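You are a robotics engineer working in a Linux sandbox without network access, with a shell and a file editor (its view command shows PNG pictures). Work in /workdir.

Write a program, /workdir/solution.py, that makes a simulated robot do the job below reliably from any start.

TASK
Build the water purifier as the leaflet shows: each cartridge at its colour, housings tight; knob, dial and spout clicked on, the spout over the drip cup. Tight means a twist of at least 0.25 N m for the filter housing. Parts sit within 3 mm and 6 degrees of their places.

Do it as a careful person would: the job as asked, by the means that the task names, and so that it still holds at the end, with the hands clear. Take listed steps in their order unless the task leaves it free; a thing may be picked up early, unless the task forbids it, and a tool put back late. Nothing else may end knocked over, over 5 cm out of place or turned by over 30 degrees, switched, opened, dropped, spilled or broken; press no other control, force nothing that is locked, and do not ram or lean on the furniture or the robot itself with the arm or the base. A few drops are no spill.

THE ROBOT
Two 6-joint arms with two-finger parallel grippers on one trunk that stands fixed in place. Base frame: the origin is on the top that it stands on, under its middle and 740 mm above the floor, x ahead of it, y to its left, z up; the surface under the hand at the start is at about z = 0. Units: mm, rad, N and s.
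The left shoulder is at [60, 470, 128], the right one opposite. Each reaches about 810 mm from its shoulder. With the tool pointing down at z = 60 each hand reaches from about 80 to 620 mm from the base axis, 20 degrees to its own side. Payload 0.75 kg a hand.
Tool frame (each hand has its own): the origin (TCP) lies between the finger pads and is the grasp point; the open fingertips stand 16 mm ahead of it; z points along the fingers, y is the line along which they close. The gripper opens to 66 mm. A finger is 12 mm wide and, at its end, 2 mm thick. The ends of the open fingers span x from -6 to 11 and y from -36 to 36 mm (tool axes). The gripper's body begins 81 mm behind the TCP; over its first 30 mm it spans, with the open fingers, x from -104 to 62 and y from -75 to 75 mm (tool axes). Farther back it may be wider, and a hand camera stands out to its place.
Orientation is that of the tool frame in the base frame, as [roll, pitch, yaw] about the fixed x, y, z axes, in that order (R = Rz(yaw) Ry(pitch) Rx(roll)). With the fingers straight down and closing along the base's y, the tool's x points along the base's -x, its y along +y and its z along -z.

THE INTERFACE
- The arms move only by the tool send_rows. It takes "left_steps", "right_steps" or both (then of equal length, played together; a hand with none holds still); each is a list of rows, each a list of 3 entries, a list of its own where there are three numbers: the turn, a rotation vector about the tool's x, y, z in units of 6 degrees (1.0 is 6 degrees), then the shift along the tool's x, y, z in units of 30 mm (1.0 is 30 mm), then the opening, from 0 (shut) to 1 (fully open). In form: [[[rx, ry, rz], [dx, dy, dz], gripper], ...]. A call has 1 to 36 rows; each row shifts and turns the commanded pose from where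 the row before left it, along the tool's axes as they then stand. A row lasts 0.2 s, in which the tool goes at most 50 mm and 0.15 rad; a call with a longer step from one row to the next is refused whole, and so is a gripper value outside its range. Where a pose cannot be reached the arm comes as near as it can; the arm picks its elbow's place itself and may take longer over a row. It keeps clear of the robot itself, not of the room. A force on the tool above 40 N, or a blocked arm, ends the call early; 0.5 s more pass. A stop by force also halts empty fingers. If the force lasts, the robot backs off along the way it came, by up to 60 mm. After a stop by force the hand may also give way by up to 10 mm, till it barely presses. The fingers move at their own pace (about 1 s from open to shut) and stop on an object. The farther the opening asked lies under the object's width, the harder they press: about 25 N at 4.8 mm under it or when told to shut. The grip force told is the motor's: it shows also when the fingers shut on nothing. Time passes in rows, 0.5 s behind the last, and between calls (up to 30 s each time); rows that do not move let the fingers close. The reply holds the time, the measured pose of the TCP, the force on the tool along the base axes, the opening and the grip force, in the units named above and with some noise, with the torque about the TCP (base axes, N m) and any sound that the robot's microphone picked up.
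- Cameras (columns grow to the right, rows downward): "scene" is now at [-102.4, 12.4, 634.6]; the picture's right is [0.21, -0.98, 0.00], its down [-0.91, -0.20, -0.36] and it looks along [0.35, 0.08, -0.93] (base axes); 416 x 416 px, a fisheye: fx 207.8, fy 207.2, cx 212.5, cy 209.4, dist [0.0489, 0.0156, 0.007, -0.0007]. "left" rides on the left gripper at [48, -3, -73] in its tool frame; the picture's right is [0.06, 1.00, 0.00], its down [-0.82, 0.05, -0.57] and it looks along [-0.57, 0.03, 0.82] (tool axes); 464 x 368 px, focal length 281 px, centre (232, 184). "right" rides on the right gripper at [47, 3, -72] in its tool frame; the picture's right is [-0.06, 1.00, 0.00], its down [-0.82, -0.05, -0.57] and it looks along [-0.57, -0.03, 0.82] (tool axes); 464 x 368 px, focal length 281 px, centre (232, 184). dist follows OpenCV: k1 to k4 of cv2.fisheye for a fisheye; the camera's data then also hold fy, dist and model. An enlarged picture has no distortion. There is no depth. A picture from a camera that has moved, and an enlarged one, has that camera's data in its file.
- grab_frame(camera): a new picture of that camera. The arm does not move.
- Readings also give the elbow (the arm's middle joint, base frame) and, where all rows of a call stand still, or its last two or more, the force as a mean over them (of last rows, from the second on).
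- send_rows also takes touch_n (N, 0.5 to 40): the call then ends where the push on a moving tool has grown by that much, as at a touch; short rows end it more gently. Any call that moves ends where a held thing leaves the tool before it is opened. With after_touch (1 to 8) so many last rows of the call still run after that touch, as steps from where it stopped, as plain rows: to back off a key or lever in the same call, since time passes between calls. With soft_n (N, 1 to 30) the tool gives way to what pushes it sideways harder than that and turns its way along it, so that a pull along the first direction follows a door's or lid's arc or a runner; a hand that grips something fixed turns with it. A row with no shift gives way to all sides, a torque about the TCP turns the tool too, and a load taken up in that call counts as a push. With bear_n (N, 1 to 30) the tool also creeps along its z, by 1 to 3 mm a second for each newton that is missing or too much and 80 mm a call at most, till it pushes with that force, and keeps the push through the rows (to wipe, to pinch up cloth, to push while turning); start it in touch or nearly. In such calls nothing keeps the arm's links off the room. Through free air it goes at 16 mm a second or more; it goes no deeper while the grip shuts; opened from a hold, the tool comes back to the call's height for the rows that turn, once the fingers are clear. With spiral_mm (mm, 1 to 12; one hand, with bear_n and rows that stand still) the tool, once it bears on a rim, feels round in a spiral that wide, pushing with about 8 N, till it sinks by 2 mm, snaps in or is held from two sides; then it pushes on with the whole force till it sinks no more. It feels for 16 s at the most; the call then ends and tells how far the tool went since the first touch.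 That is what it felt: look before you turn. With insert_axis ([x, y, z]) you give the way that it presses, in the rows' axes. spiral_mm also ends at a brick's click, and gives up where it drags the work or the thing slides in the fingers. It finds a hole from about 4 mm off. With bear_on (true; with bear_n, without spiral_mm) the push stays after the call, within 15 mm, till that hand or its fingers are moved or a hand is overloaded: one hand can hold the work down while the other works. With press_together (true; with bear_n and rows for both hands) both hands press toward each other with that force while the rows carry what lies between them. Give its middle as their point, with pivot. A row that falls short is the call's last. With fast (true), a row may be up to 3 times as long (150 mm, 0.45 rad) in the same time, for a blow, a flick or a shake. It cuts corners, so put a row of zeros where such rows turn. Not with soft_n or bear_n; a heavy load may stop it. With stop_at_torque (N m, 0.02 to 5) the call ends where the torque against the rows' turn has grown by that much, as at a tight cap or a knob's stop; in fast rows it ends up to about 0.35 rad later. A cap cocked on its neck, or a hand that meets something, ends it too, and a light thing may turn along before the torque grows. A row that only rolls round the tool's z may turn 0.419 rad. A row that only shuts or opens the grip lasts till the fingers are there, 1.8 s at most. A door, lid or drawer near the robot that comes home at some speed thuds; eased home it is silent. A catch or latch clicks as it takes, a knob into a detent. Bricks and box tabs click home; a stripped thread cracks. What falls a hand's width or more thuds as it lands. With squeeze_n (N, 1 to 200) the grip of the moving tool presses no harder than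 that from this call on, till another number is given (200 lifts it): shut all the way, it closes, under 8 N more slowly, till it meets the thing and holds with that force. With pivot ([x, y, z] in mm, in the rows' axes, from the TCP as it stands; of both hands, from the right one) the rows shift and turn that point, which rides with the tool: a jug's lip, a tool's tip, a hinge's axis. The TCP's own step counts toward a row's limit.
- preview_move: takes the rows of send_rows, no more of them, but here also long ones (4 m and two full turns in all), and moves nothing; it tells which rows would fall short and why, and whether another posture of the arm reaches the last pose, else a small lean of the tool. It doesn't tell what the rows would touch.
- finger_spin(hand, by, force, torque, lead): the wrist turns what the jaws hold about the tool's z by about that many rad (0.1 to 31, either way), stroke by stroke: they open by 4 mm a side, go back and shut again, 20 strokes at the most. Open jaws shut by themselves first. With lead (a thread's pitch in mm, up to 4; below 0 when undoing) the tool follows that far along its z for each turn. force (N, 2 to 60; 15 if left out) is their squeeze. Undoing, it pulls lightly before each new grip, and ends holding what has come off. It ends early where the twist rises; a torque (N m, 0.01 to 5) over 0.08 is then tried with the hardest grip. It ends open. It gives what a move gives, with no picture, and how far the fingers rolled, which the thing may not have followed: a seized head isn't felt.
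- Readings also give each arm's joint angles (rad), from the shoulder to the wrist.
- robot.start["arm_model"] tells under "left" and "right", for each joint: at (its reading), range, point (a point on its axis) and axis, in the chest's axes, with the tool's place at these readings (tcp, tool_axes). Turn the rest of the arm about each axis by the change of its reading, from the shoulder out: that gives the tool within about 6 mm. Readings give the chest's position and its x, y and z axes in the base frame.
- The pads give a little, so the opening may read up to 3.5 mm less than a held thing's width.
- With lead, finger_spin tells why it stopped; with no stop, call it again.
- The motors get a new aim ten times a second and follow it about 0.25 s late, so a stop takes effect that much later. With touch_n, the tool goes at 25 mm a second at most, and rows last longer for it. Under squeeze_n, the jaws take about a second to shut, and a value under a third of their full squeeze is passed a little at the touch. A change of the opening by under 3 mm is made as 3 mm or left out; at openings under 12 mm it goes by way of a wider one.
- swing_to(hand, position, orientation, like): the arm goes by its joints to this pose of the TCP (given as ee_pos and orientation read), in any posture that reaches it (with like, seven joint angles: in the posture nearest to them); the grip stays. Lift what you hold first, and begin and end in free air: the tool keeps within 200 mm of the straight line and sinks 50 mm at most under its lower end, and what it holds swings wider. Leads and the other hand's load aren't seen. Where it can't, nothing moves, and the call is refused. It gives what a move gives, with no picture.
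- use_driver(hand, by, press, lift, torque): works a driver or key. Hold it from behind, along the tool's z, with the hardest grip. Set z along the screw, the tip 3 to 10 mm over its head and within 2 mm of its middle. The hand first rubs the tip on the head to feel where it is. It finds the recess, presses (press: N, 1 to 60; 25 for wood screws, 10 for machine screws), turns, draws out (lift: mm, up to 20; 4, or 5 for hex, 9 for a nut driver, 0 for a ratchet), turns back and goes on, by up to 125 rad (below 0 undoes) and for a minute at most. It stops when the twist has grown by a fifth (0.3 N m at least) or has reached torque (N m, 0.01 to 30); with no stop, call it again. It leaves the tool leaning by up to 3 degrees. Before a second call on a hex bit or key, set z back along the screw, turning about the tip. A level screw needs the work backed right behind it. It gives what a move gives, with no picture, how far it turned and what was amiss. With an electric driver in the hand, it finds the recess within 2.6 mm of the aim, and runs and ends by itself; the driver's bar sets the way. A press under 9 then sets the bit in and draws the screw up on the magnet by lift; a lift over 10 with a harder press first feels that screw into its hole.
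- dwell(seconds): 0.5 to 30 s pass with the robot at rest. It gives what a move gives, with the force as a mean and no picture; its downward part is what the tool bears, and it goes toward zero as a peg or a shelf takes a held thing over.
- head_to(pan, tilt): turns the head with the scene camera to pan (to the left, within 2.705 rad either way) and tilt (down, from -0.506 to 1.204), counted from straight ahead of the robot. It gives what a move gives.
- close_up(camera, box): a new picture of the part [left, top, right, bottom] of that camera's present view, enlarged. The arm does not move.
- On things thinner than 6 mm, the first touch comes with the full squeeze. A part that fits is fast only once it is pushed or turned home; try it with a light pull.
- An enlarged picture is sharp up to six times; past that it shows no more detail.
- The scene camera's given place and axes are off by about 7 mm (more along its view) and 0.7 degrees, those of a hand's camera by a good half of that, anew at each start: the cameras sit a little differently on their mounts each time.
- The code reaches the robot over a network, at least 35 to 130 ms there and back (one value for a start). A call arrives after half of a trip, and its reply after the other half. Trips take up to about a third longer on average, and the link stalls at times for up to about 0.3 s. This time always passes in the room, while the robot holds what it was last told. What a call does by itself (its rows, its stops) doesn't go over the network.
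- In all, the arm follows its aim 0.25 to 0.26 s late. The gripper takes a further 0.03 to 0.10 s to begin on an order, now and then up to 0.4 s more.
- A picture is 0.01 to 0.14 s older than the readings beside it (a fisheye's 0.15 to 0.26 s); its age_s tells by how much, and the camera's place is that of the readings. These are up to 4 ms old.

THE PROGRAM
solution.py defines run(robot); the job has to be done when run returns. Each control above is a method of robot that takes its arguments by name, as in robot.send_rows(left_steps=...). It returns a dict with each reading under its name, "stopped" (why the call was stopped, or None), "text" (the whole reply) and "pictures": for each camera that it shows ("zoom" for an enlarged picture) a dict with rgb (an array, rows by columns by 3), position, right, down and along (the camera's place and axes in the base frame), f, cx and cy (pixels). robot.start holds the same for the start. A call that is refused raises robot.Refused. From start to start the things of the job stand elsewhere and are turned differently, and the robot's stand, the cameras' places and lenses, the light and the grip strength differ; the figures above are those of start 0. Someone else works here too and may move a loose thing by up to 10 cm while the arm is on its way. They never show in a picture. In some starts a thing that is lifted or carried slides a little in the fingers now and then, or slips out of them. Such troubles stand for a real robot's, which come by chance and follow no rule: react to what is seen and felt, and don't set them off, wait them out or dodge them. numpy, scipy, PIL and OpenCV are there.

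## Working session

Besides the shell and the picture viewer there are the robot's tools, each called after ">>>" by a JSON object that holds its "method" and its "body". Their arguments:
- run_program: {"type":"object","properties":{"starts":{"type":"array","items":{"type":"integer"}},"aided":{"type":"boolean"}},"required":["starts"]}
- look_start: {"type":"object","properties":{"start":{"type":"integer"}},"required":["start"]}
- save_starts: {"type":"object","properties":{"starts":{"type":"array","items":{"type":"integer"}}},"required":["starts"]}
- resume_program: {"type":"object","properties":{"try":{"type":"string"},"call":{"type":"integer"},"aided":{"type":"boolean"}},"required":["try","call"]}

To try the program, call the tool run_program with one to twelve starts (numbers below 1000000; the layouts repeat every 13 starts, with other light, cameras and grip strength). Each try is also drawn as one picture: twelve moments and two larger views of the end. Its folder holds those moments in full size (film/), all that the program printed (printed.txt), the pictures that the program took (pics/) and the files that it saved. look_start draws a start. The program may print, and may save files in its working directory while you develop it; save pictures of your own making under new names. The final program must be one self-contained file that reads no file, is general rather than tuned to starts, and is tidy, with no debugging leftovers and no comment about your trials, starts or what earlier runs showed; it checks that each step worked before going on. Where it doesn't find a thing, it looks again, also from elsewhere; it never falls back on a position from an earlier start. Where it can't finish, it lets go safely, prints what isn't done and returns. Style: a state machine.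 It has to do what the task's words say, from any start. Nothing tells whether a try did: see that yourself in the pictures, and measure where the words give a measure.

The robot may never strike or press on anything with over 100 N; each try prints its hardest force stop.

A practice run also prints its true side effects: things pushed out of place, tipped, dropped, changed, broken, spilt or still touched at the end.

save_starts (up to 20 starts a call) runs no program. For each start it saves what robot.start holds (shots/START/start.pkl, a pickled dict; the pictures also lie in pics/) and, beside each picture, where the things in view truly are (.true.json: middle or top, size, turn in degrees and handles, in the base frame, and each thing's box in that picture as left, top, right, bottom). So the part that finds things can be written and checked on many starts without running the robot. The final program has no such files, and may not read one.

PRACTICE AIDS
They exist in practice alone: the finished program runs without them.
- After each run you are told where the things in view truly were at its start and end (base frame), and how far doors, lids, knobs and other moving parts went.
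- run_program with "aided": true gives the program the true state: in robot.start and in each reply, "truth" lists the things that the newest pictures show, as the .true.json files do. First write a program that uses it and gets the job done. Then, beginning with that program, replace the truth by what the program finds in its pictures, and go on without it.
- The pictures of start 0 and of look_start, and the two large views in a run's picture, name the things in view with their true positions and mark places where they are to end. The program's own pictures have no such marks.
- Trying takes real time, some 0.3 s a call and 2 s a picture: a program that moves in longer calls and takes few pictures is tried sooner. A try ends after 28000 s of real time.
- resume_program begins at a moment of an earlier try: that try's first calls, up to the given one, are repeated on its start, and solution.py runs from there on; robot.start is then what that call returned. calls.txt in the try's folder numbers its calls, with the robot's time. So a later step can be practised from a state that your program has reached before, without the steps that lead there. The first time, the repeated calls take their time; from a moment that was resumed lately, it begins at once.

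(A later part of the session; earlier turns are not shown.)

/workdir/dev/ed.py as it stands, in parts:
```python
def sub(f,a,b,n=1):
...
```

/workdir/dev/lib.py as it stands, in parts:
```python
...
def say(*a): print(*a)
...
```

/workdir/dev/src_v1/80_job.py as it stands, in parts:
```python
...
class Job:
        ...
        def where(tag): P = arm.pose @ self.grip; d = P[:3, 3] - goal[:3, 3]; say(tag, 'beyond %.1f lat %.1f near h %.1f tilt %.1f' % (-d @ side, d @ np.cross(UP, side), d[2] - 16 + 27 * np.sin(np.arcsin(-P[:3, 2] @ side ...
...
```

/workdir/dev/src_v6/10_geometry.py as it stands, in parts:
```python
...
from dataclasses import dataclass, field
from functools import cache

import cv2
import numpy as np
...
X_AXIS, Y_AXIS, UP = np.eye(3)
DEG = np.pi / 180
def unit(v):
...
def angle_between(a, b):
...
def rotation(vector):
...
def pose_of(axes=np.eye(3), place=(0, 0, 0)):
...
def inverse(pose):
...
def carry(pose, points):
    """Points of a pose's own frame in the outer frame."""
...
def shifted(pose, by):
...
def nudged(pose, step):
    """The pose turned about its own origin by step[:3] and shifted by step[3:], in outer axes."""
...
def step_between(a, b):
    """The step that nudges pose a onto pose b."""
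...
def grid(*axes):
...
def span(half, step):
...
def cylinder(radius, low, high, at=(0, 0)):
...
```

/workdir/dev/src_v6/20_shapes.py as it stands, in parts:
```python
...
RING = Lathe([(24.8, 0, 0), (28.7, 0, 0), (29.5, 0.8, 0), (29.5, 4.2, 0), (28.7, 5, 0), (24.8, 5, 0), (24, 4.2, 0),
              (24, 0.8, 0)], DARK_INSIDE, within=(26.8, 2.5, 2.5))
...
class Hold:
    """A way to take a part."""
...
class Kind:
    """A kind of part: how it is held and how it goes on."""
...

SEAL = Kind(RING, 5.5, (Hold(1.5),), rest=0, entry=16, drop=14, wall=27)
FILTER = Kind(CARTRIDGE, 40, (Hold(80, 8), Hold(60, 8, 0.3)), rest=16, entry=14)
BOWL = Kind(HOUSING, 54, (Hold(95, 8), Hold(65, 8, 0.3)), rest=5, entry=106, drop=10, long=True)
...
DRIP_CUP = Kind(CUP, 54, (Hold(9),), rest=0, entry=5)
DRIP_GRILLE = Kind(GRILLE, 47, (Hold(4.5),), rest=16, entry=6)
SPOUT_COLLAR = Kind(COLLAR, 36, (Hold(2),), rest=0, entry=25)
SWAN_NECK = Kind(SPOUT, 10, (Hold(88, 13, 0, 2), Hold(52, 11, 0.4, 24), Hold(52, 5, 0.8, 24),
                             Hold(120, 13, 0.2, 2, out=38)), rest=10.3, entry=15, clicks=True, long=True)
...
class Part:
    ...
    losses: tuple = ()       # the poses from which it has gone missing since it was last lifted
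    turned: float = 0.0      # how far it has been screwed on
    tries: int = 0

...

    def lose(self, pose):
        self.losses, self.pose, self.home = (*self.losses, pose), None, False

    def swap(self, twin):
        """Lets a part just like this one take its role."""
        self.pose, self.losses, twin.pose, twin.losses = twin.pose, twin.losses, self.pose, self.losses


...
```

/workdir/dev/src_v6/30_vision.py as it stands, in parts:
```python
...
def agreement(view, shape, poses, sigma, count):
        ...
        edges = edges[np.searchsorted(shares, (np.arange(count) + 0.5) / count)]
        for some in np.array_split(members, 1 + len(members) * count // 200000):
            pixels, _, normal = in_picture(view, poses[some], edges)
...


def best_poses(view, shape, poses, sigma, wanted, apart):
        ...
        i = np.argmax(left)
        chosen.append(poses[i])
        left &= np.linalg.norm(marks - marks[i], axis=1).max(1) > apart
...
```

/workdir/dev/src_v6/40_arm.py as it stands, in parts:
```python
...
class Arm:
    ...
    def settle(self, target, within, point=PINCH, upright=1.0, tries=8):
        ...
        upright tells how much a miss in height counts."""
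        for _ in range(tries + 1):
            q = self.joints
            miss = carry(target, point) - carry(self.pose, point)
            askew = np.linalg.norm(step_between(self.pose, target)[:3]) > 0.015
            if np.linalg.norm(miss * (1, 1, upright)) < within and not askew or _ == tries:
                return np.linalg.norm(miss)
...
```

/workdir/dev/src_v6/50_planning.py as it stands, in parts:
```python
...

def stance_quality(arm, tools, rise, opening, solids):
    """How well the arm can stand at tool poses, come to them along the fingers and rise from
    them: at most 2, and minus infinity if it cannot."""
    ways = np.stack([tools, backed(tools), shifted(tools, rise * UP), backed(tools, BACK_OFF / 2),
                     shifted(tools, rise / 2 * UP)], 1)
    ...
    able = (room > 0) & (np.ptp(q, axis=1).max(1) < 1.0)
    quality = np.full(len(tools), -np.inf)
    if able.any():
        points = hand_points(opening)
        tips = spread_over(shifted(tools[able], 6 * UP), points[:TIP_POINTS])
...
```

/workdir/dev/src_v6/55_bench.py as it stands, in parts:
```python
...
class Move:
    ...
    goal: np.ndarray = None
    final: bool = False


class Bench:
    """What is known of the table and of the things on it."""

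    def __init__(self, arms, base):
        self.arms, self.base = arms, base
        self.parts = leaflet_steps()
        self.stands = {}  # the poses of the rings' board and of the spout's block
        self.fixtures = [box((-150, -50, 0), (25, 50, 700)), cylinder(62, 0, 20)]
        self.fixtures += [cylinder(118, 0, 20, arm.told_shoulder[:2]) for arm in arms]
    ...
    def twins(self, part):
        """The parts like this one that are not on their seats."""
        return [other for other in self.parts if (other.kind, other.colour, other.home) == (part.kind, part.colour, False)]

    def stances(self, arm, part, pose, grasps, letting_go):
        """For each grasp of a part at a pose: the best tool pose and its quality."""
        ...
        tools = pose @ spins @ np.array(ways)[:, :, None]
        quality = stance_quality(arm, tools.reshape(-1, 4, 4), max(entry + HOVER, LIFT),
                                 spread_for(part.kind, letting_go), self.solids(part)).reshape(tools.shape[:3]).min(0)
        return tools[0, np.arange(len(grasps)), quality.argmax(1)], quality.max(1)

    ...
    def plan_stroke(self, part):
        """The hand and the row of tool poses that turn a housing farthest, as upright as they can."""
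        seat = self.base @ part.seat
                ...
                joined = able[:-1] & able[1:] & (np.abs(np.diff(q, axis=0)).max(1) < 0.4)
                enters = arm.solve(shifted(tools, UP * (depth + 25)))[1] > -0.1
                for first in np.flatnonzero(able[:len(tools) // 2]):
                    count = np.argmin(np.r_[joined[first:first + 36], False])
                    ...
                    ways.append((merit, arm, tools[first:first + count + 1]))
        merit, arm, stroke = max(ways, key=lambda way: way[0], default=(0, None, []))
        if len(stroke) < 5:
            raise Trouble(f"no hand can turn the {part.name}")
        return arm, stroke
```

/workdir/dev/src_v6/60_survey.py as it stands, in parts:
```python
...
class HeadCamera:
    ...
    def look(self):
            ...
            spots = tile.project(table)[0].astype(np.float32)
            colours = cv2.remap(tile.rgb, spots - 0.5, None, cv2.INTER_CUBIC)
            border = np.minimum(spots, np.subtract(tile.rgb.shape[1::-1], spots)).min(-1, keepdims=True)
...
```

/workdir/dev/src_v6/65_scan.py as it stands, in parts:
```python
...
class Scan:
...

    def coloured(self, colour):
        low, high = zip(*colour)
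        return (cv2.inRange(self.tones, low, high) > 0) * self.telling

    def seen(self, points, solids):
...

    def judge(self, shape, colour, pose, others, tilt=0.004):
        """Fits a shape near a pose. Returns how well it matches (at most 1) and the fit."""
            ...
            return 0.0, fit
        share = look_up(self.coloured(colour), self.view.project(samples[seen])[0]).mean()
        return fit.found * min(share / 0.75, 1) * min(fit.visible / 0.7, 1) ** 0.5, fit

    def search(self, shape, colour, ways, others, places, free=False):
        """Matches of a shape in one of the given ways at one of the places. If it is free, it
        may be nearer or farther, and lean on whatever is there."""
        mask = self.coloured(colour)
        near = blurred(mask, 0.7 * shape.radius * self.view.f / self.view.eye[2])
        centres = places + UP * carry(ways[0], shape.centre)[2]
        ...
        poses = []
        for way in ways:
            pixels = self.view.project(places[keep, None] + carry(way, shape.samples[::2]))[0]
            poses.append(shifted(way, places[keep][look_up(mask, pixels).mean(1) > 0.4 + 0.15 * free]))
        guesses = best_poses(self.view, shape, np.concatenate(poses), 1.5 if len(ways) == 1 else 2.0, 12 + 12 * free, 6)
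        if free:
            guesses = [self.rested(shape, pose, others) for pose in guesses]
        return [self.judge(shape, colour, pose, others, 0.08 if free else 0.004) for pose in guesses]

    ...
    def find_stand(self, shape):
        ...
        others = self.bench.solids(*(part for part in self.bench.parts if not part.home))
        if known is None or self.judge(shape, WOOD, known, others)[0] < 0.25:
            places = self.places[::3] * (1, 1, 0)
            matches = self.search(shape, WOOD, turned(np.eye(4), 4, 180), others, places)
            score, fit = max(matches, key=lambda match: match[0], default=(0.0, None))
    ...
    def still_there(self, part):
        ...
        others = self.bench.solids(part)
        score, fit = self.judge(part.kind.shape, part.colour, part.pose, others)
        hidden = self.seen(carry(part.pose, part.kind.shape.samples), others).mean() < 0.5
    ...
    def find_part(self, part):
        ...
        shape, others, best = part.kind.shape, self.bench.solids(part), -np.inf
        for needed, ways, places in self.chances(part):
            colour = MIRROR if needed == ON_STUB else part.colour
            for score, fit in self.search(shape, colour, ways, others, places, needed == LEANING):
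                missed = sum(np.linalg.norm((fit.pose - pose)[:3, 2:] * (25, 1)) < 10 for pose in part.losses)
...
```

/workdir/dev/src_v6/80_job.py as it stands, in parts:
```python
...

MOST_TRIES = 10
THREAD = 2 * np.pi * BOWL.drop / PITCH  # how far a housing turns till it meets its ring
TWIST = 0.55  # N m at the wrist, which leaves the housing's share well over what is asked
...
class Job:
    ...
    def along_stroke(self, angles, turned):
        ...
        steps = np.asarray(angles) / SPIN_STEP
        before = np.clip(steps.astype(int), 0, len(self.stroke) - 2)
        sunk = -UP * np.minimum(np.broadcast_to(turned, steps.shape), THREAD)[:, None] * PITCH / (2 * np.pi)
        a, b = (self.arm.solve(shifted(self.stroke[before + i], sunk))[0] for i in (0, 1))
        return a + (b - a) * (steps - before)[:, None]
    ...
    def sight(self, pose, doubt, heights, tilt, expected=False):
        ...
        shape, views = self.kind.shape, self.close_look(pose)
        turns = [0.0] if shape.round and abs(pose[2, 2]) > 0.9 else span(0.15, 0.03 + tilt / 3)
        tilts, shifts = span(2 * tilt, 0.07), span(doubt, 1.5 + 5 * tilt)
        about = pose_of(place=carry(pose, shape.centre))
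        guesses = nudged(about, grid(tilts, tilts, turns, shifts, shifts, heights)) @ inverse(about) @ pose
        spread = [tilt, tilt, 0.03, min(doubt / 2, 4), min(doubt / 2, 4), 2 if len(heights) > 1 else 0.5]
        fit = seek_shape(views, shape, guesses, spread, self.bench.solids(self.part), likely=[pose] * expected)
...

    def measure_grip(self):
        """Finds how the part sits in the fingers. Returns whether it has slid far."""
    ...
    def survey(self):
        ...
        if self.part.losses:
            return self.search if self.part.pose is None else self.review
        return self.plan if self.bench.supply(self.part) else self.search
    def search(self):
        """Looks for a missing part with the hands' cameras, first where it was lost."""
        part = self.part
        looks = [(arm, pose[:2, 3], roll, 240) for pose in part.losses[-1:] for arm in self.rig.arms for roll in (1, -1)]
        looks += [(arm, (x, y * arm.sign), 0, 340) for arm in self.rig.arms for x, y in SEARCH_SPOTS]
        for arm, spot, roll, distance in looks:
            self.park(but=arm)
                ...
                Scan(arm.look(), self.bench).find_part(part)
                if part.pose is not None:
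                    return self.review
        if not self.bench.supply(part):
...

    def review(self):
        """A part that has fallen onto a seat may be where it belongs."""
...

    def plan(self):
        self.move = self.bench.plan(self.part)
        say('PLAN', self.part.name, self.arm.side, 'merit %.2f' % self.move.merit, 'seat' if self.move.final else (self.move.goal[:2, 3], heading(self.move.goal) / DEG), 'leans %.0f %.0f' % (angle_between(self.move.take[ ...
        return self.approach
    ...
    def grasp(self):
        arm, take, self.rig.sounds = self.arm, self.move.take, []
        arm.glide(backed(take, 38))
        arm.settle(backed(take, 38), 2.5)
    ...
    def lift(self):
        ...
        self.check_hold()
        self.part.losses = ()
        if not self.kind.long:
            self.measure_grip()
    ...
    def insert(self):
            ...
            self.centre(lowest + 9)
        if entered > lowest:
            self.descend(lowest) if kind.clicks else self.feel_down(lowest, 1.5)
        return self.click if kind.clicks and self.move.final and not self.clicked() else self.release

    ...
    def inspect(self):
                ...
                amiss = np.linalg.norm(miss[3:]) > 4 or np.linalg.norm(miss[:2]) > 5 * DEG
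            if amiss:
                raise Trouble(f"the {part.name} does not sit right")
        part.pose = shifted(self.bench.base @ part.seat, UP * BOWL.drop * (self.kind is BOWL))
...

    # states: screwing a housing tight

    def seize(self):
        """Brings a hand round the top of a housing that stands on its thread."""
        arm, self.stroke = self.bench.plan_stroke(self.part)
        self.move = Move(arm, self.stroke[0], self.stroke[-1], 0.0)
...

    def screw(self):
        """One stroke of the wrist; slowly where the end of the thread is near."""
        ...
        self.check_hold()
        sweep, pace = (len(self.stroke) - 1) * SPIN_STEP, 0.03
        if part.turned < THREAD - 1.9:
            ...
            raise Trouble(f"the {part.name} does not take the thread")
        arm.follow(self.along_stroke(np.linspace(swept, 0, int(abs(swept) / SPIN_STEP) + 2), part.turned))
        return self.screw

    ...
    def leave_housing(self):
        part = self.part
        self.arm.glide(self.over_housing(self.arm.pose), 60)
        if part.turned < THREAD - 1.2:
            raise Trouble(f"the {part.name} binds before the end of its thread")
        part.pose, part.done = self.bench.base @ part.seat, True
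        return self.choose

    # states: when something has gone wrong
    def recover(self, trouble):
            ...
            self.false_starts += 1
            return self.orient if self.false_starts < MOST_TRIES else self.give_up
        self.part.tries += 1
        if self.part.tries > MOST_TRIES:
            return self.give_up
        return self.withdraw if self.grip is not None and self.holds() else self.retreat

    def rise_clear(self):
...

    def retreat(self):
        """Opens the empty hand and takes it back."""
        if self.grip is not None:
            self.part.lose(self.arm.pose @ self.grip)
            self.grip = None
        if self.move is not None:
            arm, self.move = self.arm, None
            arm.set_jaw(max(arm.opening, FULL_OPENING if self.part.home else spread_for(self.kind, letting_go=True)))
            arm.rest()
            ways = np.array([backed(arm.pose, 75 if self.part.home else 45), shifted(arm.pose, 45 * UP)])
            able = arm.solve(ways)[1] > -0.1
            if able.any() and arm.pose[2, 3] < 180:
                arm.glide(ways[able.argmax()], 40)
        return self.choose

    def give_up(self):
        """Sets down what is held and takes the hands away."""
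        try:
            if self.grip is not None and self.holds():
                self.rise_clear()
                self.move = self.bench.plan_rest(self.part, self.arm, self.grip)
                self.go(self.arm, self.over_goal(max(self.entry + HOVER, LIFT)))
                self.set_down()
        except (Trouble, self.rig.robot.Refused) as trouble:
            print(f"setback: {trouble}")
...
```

```bash
cd /workdir/dev; cat > e.py <<'E'
from ed import sub
# memory
sub(30,"1 + len(members) * count // 200000","1 + len(members) * count // 50000")
sub(50,'''def stance_quality(arm, tools, rise, opening, solids):
    """How well the arm can stand at tool poses, come to them along the fingers and rise from
    them: at most 2, and minus infinity if it cannot."""
''','''def stance_quality(arm, tools, rise, opening, solids, shut=None):
    """How well the arm can stand at tool poses, come to them along the fingers, shut them so far
    and rise from them: at most 2, and minus infinity if it cannot."""
    if len(tools) > 400:
        return np.concatenate([stance_quality(arm, some, rise, opening, solids, shut)
                               for some in np.array_split(tools, len(tools) // 300 + 1)])
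''')
sub(50,'''    quality = np.full(len(tools), -np.inf)
    if able.any():
''','''    if shut is not None:
        able &= clearance(spread_over(tools, hand_points(shut)[:TIP_POINTS]), solids) > 0
    quality = np.full(len(tools), -np.inf)
    if able.any():
''')
sub(60,"colours = cv2.remap(tile.rgb, spots - 0.5, None, cv2.INTER_CUBIC)","colours = cv2.remap(tile.rgb, spots - 0.5, None, cv2.INTER_CUBIC).clip(0)")
# scan
sub(65,'''    def coloured(self, colour):
        low, high = zip(*colour)
        return (cv2.inRange(self.tones, low, high) > 0) * self.telling
''','''    def coloured(self, colour, known=()):
        """The pixels of a colour, but for those that the known parts account for."""
        low, high = zip(*colour)
        mask = (cv2.inRange(self.tones, low, high) > 0) * self.telling
        for part in known:
            shape = part.kind.shape
            for pixel, depth in zip(*self.view.project(carry(part.pose, shape.samples))):
                radius = int(shape.size / 13 * self.view.f / max(depth, 50) + 0.5)
                cv2.circle(mask, pixel.clip(-2e4, 2e4).astype(int).tolist(), radius, 0, -1)
        return mask
''')
sub(65,"def judge(self, shape, colour, pose","def judge(self, shape, mask, pose")
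sub(65,"look_up(self.coloured(colour), self.view","look_up(mask, self.view")
sub(65,"def search(self, shape, colour, ways","def search(self, shape, mask, ways")
sub(65,'''        mask = self.coloured(colour)
        near =''','''        near =''')
sub(65,'''        for way in ways:
            pixels = self.view.project(places[keep, None] + carry(way, shape.samples[::2]))[0]
            poses.append(shifted(way, places[keep][look_up(mask, pixels).mean(1) > 0.4 + 0.15 * free]))
''','''        for way, some in product(ways, np.array_split(places[keep], keep.sum() // 5000 + 1)):
            pixels = self.view.project(some[:, None] + carry(way, shape.samples[::2]))[0]
            poses.append(shifted(way, some[look_up(mask, pixels).mean(1) > 0.4 + 0.15 * free]).astype(np.float32))
''')
sub(65,"self.judge(shape, colour, pose, others, 0.08","self.judge(shape, mask, pose, others, 0.08")
sub(65,"        if known is None or self.judge(shape, WOOD, known","        wood = self.coloured(WOOD)\n        if known is None or self.judge(shape, wood, known")
sub(65,"self.search(shape, WOOD,","self.search(shape, wood,")
sub(65,"self.judge(part.kind.shape, part.colour, part.pose","self.judge(part.kind.shape, self.coloured(part.colour), part.pose")
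sub(65,'''        for needed, ways, places in self.chances(part):
            colour = MIRROR if needed == ON_STUB else part.colour
            for score, fit in self.search(shape, colour, ways''','''        known = [other for other in self.bench.parts if part.losses and other.pose is not None and other.is_like(part)]
        for needed, ways, places in self.chances(part):
            mask = self.coloured(MIRROR if needed == ON_STUB else part.colour, known)
            for score, fit in self.search(shape, mask, ways''')
sub(10,"from functools import cache\n","from functools import cache\nfrom itertools import product\n")
sub(30,"        chosen.append(poses[i])","        chosen.append(pose_of(Rotation.from_matrix(poses[i, :3, :3]).as_matrix(), poses[i, :3, 3]))")
# parts
sub(20,"SEAL = Kind(RING, 5.5, (Hold(1.5),)","SEAL = Kind(RING, 5.5, (Hold(1.2),)")
sub(20,"(Hold(4.5),), rest=16, entry=6)","(Hold(4.5),), rest=16, entry=6, drop=2)")
sub(20,'''    turned: float = 0.0 ''','''    tried: tuple = ()        # the tool's poses at the grasps that have failed since then
    turned: float = 0.0 ''')
sub(20,'''    def lose(self, pose):''','''    def is_like(self, other):
        return (self.kind, self.colour) == (other.kind, other.colour)

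    def lose(self, pose):''')
sub(20,'''        self.pose, self.losses, twin.pose, twin.losses = twin.pose, twin.losses, self.pose, self.losses
''','''        self.pose, twin.pose = twin.pose, self.pose
        self.losses, twin.losses = twin.losses, self.losses
        self.tried, twin.tried = twin.tried, self.tried
''')
sub(55,"if (other.kind, other.colour, other.home) == (part.kind, part.colour, False)]","if other.is_like(part) and not other.home]")
sub(55,'''        quality = stance_quality(arm, tools.reshape(-1, 4, 4), max(entry + HOVER, LIFT),
                                 spread_for(part.kind, letting_go), self.solids(part)).reshape(tools.shape[:3]).min(0)
        return''','''        quality = self.quality(arm, part, tools.reshape(-1, 4, 4), entry, letting_go).reshape(tools.shape[:3]).min(0)
        for tried in () if letting_go else part.tried:
            quality -= 0.6 * (np.linalg.norm((tools[0] - tried)[..., :3, :] * (30, 30, 30, 1), axis=(-2, -1)) < 20)
        return''')
sub(55,'''    def stances(self''','''    def quality(self, arm, part, tools, entry, letting_go):
        return stance_quality(arm, tools, max(entry + HOVER, LIFT), spread_for(part.kind, letting_go),
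                              self.solids(part), None if letting_go else part.kind.width)

    def stances(self''')
sub(55,'''    final: bool = False
''','''    final: bool = False
    tamps: int = 0


@dataclass
class Stroke:
    """The tool's poses round a housing, the angle along them at which the hand comes and goes, and from where."""
    tools: np.ndarray
    door: float
    outside: np.ndarray
''')
sub(55,'''        """The hand and the row of tool poses that turn a housing farthest, as upright as they can."""''','''        """The hand and the stroke that turn a housing farthest, as upright as they can."""''')
sub(55,'''                enters = arm.solve(shifted(tools, UP * (depth + 25)))[1] > -0.1
''','')
sub(55,'''        merit, arm, stroke = max(ways, key=lambda way: way[0], default=(0, None, []))
        if len(stroke) < 5:
            raise Trouble(f"no hand can turn the {part.name}")
        return arm, stroke
''','''        for _, arm, tools in sorted(ways, key=lambda way: -way[0]):
            stroke = len(tools) >= 5 and plan_door(arm, tools, top, solids)
            if stroke:
                return arm, stroke
        raise Trouble(f"no hand can turn the {part.name}")


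def plan_door(arm, tools, top, solids):
    """A stroke with the best straight way between one of its poses and the air over the housing, or None."""
    sideways = np.cross(unit((top - arm.shoulder) * (1, 1, 0)), UP)
    leans, index = grid(np.arange(0, 33, 8) * DEG, np.arange(len(tools))).T
    inside = tools[index.astype(int)]
    axes = rotation(leans[:, None] * sideways) @ inside[:, :3, :3]
    outside = pose_of(axes, top + 14 * UP - axes @ PINCH)
    ways = np.array([nudged(a, np.linspace(0, 1, 7)[:, None] * step_between(a, b)) for a, b in zip(inside, outside)])
    q, room = arm.solve(ways)
    points = hand_points(FULL_OPENING)
    gap = np.minimum(clearance(spread_over(ways, points), [cylinder(26, 0, top[2] - 1, top[:2])]),
                     arm_clearance(arm, q, points, solids)).min(1)
    able = (room.min(1) > 0) & (gap > 4.5) & (np.ptp(q, axis=1).max(1) < 1.0)
    best = np.argmax(np.where(able, np.minimum(room[:, -1], 0.25) * 8 + gap / 2 - leans - index / 100, -np.inf))
    return Stroke(tools, index[best] * SPIN_STEP, outside[best]) if able[best] else None
''')
# arm
sub(40,"< within and not askew or _ == tries:","< within and not askew or attempt == tries or blocked:")
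sub(40,"        for _ in range(tries + 1):\n","        for attempt in range(tries + 1):\n")
sub(40,"            askew = np","            blocked = np.abs(self.drift).max() > 0.024\n            askew = np")
# job
sub(80,"MOST_TRIES = 10\n","MOST_STARTS, MOST_TRIES = 10, 30  # a try is a plan or a setback with one part\n")
sub(80,"self.false_starts < MOST_TRIES","self.false_starts < MOST_STARTS")
sub(80,'''len(self.stroke) - 2)''','''len(self.stroke.tools) - 2)''')
sub(80,'''shifted(self.stroke[before + i], sunk)''','''shifted(self.stroke.tools[before + i], sunk)''')
sub(80,'''        turns = [0.0] if shape.round and abs(pose[2, 2]) > 0.9 else span(0.15, 0.03 + tilt / 3)
''','''        spun = shape.round and (abs(pose[2, 2]) > 0.9 or tilt > 0.1)
        turns, axes = ([0.0], pose[:3, :3]) if spun else (span(0.15, 0.03 + tilt / 3), np.eye(3))
''')
sub(80,'''        guesses = nudged(about, grid(tilts, tilts, turns, shifts, shifts, heights)) @ inverse(about) @ pose
        spread = [tilt, tilt, 0.03,''','''        leans = nudged(about, np.pad(grid(tilts, tilts, turns) @ axes.T, ((0, 0), (0, 3)))) @ inverse(about) @ pose
        guesses = shifted(leans[:, None], grid(shifts, shifts, heights)).astype(np.float32).reshape(-1, 4, 4)
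        spread = [tilt, tilt, max(tilt, 0.03),''')
sub(80,'''    def measure_grip(self):''','''    def find_close_by(self):
        """Finds the loose part about where it is thought to be. Returns by what step that has changed."""
        part = self.part
        if self.kind is SWAN_NECK and self.bench.entry(part, part.pose):
            fit = self.sight(part.pose, 9, [0], 0.006)
        elif part.losses or part.tried:
            fit = self.sight(part.pose, 12, span(6, 3), 0.11, expected=True)
            if fit.outline < 0.55 + 0.25 * (self.kind is SEAL) and self.kind.shape.round:
                fit = max(fit, self.sight(part.pose, 15, span(12, 6), 0.25), key=lambda fit: fit.outline)
        else:
            fit = self.sight(part.pose, 12, span(6, 2), 0.006 if part.pose[2, 2] > 0.999 else 0.02)
        if fit.outline < 0.5:
            part.lose(part.pose)
            raise Trouble(f"the {part.name} is not where it was")
        step, part.pose = step_between(part.pose, fit.pose), fit.pose
        return step

    def measure_grip(self):''')
a=open('src/80_job.py').read()
old=a[a.index("    def review(self):"):a.index("    def plan(self):")]
sub(80,old,'''    def visit(self):
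        """Brings a hand's camera to a part that has fallen."""
        middle = carry(self.part.pose, self.kind.shape.centre)
        for arm in sorted(self.rig.arms, key=lambda arm: np.linalg.norm(arm.shoulder - middle))[::(-1) ** (len(self.part.losses) // 3)]:
            self.park(but=arm)
            if self.aim_camera(arm, middle, 0.0, 0.0, 130 + self.kind.shape.size):
                self.move = Move(arm, arm.pose, arm.pose, 0.0)
                return self.review
        return self.plan

    def review(self):
        """Looks how a part lies after a fall or a failed grasp; on a seat it may be where it belongs."""
        self.find_close_by()
        part = self.part
        for twin in self.bench.twins(part) * (not self.kind.clicks):
            seat = self.bench.base @ twin.seat
            if part.pose[2, 2] > 0.95 and np.linalg.norm((part.pose - seat)[:3, 3] * (1, 1, 0.4)) < 7:
                twin.swap(part)
                self.part, self.bias, twin.losses = twin, np.eye(4), ()
                self.move = Move(self.arm, self.arm.pose, self.arm.pose, 0.0, seat, True)
                return self.inspect
        return self.plan

''')
sub(80,"return self.search if self.part.pose is None else self.review","return self.search if self.part.pose is None else self.visit")
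sub(80,"                if part.pose is not None:\n                    return self.review","                if part.pose is not None:\n                    return self.visit")
sub(80,'''        self.move = self.bench.plan(self.part)
''','''        self.part.tries += 1
        if self.part.tries > MOST_TRIES:
            return self.give_up
        self.move = self.bench.plan(self.part)
''')
a=open('src/80_job.py').read()
old=a[a.index('''        part = self.part
        if self.kind is SWAN_NECK and self.bench.entry(part, part.pose):
            fit = self.sight(part.pose, 9, [0], 0.006)
        elif part.losses:'''):a.index("        arm.glide(backed(take, 38))")]
sub(80,old,'''        part, move = self.part, self.move
        grasp = inverse(part.pose) @ move.take
        step = self.find_close_by()
        move.take = part.pose @ grasp
        quality = self.bench.quality(self.arm, part, move.take[None], self.bench.entry(part, part.pose), False)[0]
        if np.linalg.norm(step[3:]) > 14 or np.linalg.norm(step[:3]) > 0.12 or quality < min(move.merit, 0) - 1:
            return self.plan
        return self.grasp

    def grasp(self):
        """Takes the part; a ring that has slipped before is taken deeper."""
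        arm, self.rig.sounds = self.arm, []
        take = backed(self.move.take, -0.8 * min(len(self.part.tried), 2) * (self.kind is SEAL))
        self.part.tried += (take,)
''')
sub(80,"        self.part.losses = ()\n","        self.part.losses = self.part.tried = ()\n")
sub(80,'''        if entered > lowest:
            self.descend(lowest) if kind.clicks else self.feel_down(lowest, 1.5)
''','''        if entered > lowest:
            self.descend(lowest) if kind.clicks or kind is BOWL else self.feel_down(lowest, 1.5)
''')
sub(80,'''            if amiss:
                raise''','''            wedged = self.kind is SEAL and np.linalg.norm(miss[3:5]) < 3.5 and fit.pose[2, 2] > 0.95
            if amiss and wedged and self.move.tamps < 2:
                return self.tamp
            if amiss:
                raise''')
sub(80,'''    # states: screwing a housing tight
''','''    def tamp(self):
        """Pushes down the high side of a ring that has wedged on its head."""
        arm, ring = self.arm, self.part.pose
        high = unit(-ring[:3, 2] * (1, 1, 0))
        down = shifted(arm.pose, self.goal[:3, 3] + 28.5 * high + 8 * UP - carry(arm.pose, PINCH))
        self.move.tamps += 1
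        arm.set_jaw(0)
        arm.glide(backed(shifted(down, 18 * UP), 10))
        arm.settle(shifted(down, 18 * UP), 1.0, upright=0.4)
        arm.follow(arm.line(down, 20), free=False, touch_n=20)
        arm.glide(backed(shifted(arm.pose, 15 * UP), 45), 60)
        return self.inspect

    # states: screwing a housing tight
''')
a=open('src/80_job.py').read()
old=a[a.index("        arm, self.stroke = self.bench.plan_stroke"):a.index("    def screw(self):")]
sub(80,old,'''        arm, stroke = self.bench.plan_stroke(self.part)
        say('stroke', arm.side, len(stroke.tools), stroke.tools[0, :3, 3], angle_between(stroke.tools[0, :3, 2], -UP) / DEG, 'door', stroke.door, angle_between(stroke.outside[:3, 2], -UP) / DEG, arm.solve(stroke.outside)[1])  #dev
        self.park(but=arm)
        arm.set_jaw(FULL_OPENING)
        self.go(arm, stroke.outside)
        self.move, self.stroke = Move(arm, stroke.outside, stroke.outside, 0.0), stroke
        inside = arm.forward(self.along_stroke([stroke.door], self.part.turned)[0])
        arm.settle(stroke.outside, 2, upright=0.5, tries=5)
        arm.glide(inside, 25, touch_n=20)
        if arm.pose[2, 3] - inside[2, 3] > 9:
            raise Trouble(f"the fingers have not got round the {self.part.name}")
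        arm.settle(inside, 1.5, tries=4)
        self.swing(stroke.door, 0)
        return self.screw

    def swing(self, start, end):
        """Takes the open fingers round the housing, from one angle of the stroke to another."""
        if abs(end - start) > 0.05:
            angles = np.linspace(start, end, int(abs(end - start) / SPIN_STEP) + 2)
            self.arm.follow(self.along_stroke(angles, self.part.turned))

    def back_out(self):
        """Takes the open hand off the housing."""
        stroke, angles = self.stroke, np.arange(len(self.stroke.tools)) * SPIN_STEP
        gaps = np.abs(self.along_stroke(angles, self.part.turned) - self.arm.joints).max(1)
        self.swing(angles[gaps.argmin()], stroke.door)
        self.stroke = None
        self.arm.glide(stroke.outside, 60)

''')
sub(80,"(len(self.stroke) - 1) * SPIN_STEP","(len(self.stroke.tools) - 1) * SPIN_STEP")
sub(80,'''        arm.follow(self.along_stroke(np.linspace(swept, 0, int(abs(swept) / SPIN_STEP) + 2), part.turned))
''','''        self.swing(swept, 0)
''')
sub(80,'''        self.arm.glide(self.over_housing(self.arm.pose), 60)
        if part.turned < THREAD - 1.2:
            raise Trouble(f"the {part.name} binds before the end of its thread")
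        part.pose, part.done = self.bench.base @ part.seat, True
''','''        if part.turned < THREAD - 1.2:
            raise Trouble(f"the {part.name} binds before the end of its thread")
        part.pose, part.done = self.bench.base @ part.seat, True
        self.back_out()
''')
a=open('src/80_job.py').read()
old=a[a.index("    def retreat(self):"):a.index("    def give_up(self):")]
sub(80,old,'''    def retreat(self):
        """Opens the empty hand and takes it back."""
        part, move = self.part, self.move
        if self.grip is not None and not part.tried:
            part.lose(self.arm.pose @ self.grip)
        self.grip = None
        if move is None:
            return self.choose
        arm = move.arm
        arm.set_jaw(max(arm.opening, FULL_OPENING if self.stroke else spread_for(self.kind, letting_go=True)))
        arm.rest()
        ways = np.array([backed(arm.pose), backed(arm.pose, 40), shifted(arm.pose, 45 * UP)])
        able = arm.solve(ways)[1] > -0.05
        with suppress(Trouble):
            if self.stroke:
                self.back_out()
            elif able.any() and arm.pose[2, 3] < 180:
                arm.glide(ways[able.argmax()], 40)
        if part.tried and part.pose is not None and np.linalg.norm((arm.pose - part.tried[-1])[:3, 3]) < 100 and move.goal is not None and not move.final is None:
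            return self.review
        self.move = None
        return self.choose

''')
E
python3 e.py; grep -n "def shifted" -A8 src/10_geometry.py; grep -n "def nudged" -A8 src/10_geometry.py; grep -n "def pose_of" -A10 src/10_geometry.py
```

```text
81:def shifted(pose, by):
82-    return pose_of(pose[..., :3, :3], pose[..., :3, 3] + by)
83-
84-
85-def nudged(pose, step):
86-    """The pose turned about its own origin by step[:3] and shifted by step[3:], in outer axes."""
87-    step = np.asarray(step, float)
88-    return pose_of(rotation(step[..., :3]) @ pose[:3, :3], pose[:3, 3] + step[..., 3:])
89-
85:def nudged(pose, step):
86-    """The pose turned about its own origin by step[:3] and shifted by step[3:], in outer axes."""
87-    step = np.asarray(step, float)
88-    return pose_of(rotation(step[..., :3]) @ pose[:3, :3], pose[:3, 3] + step[..., 3:])
89-
90-
91-def step_between(a, b):
92-    """The step that nudges pose a onto pose b."""
93-    return np.r_[rotation_vector(b[:3, :3] @ a[:3, :3].T), b[:3, 3] - a[:3, 3]]
64:def pose_of(axes=np.eye(3), place=(0, 0, 0)):
65-    axes, place = np.asarray(axes, float), np.asarray(place, float)
66-    pose = np.zeros(np.broadcast_shapes(axes.shape[:-2], place.shape[:-1]) + (4, 4))
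67-    pose[..., :3, :3], pose[..., :3, 3], pose[..., 3, 3] = axes, place, 1
68-    return pose
69-
70-
71-def inverse(pose):
72-    axes = np.swapaxes(pose[..., :3, :3], -1, -2)
73-    return pose_of(axes, -(axes @ pose[..., :3, 3:])[..., 0])
74-
```

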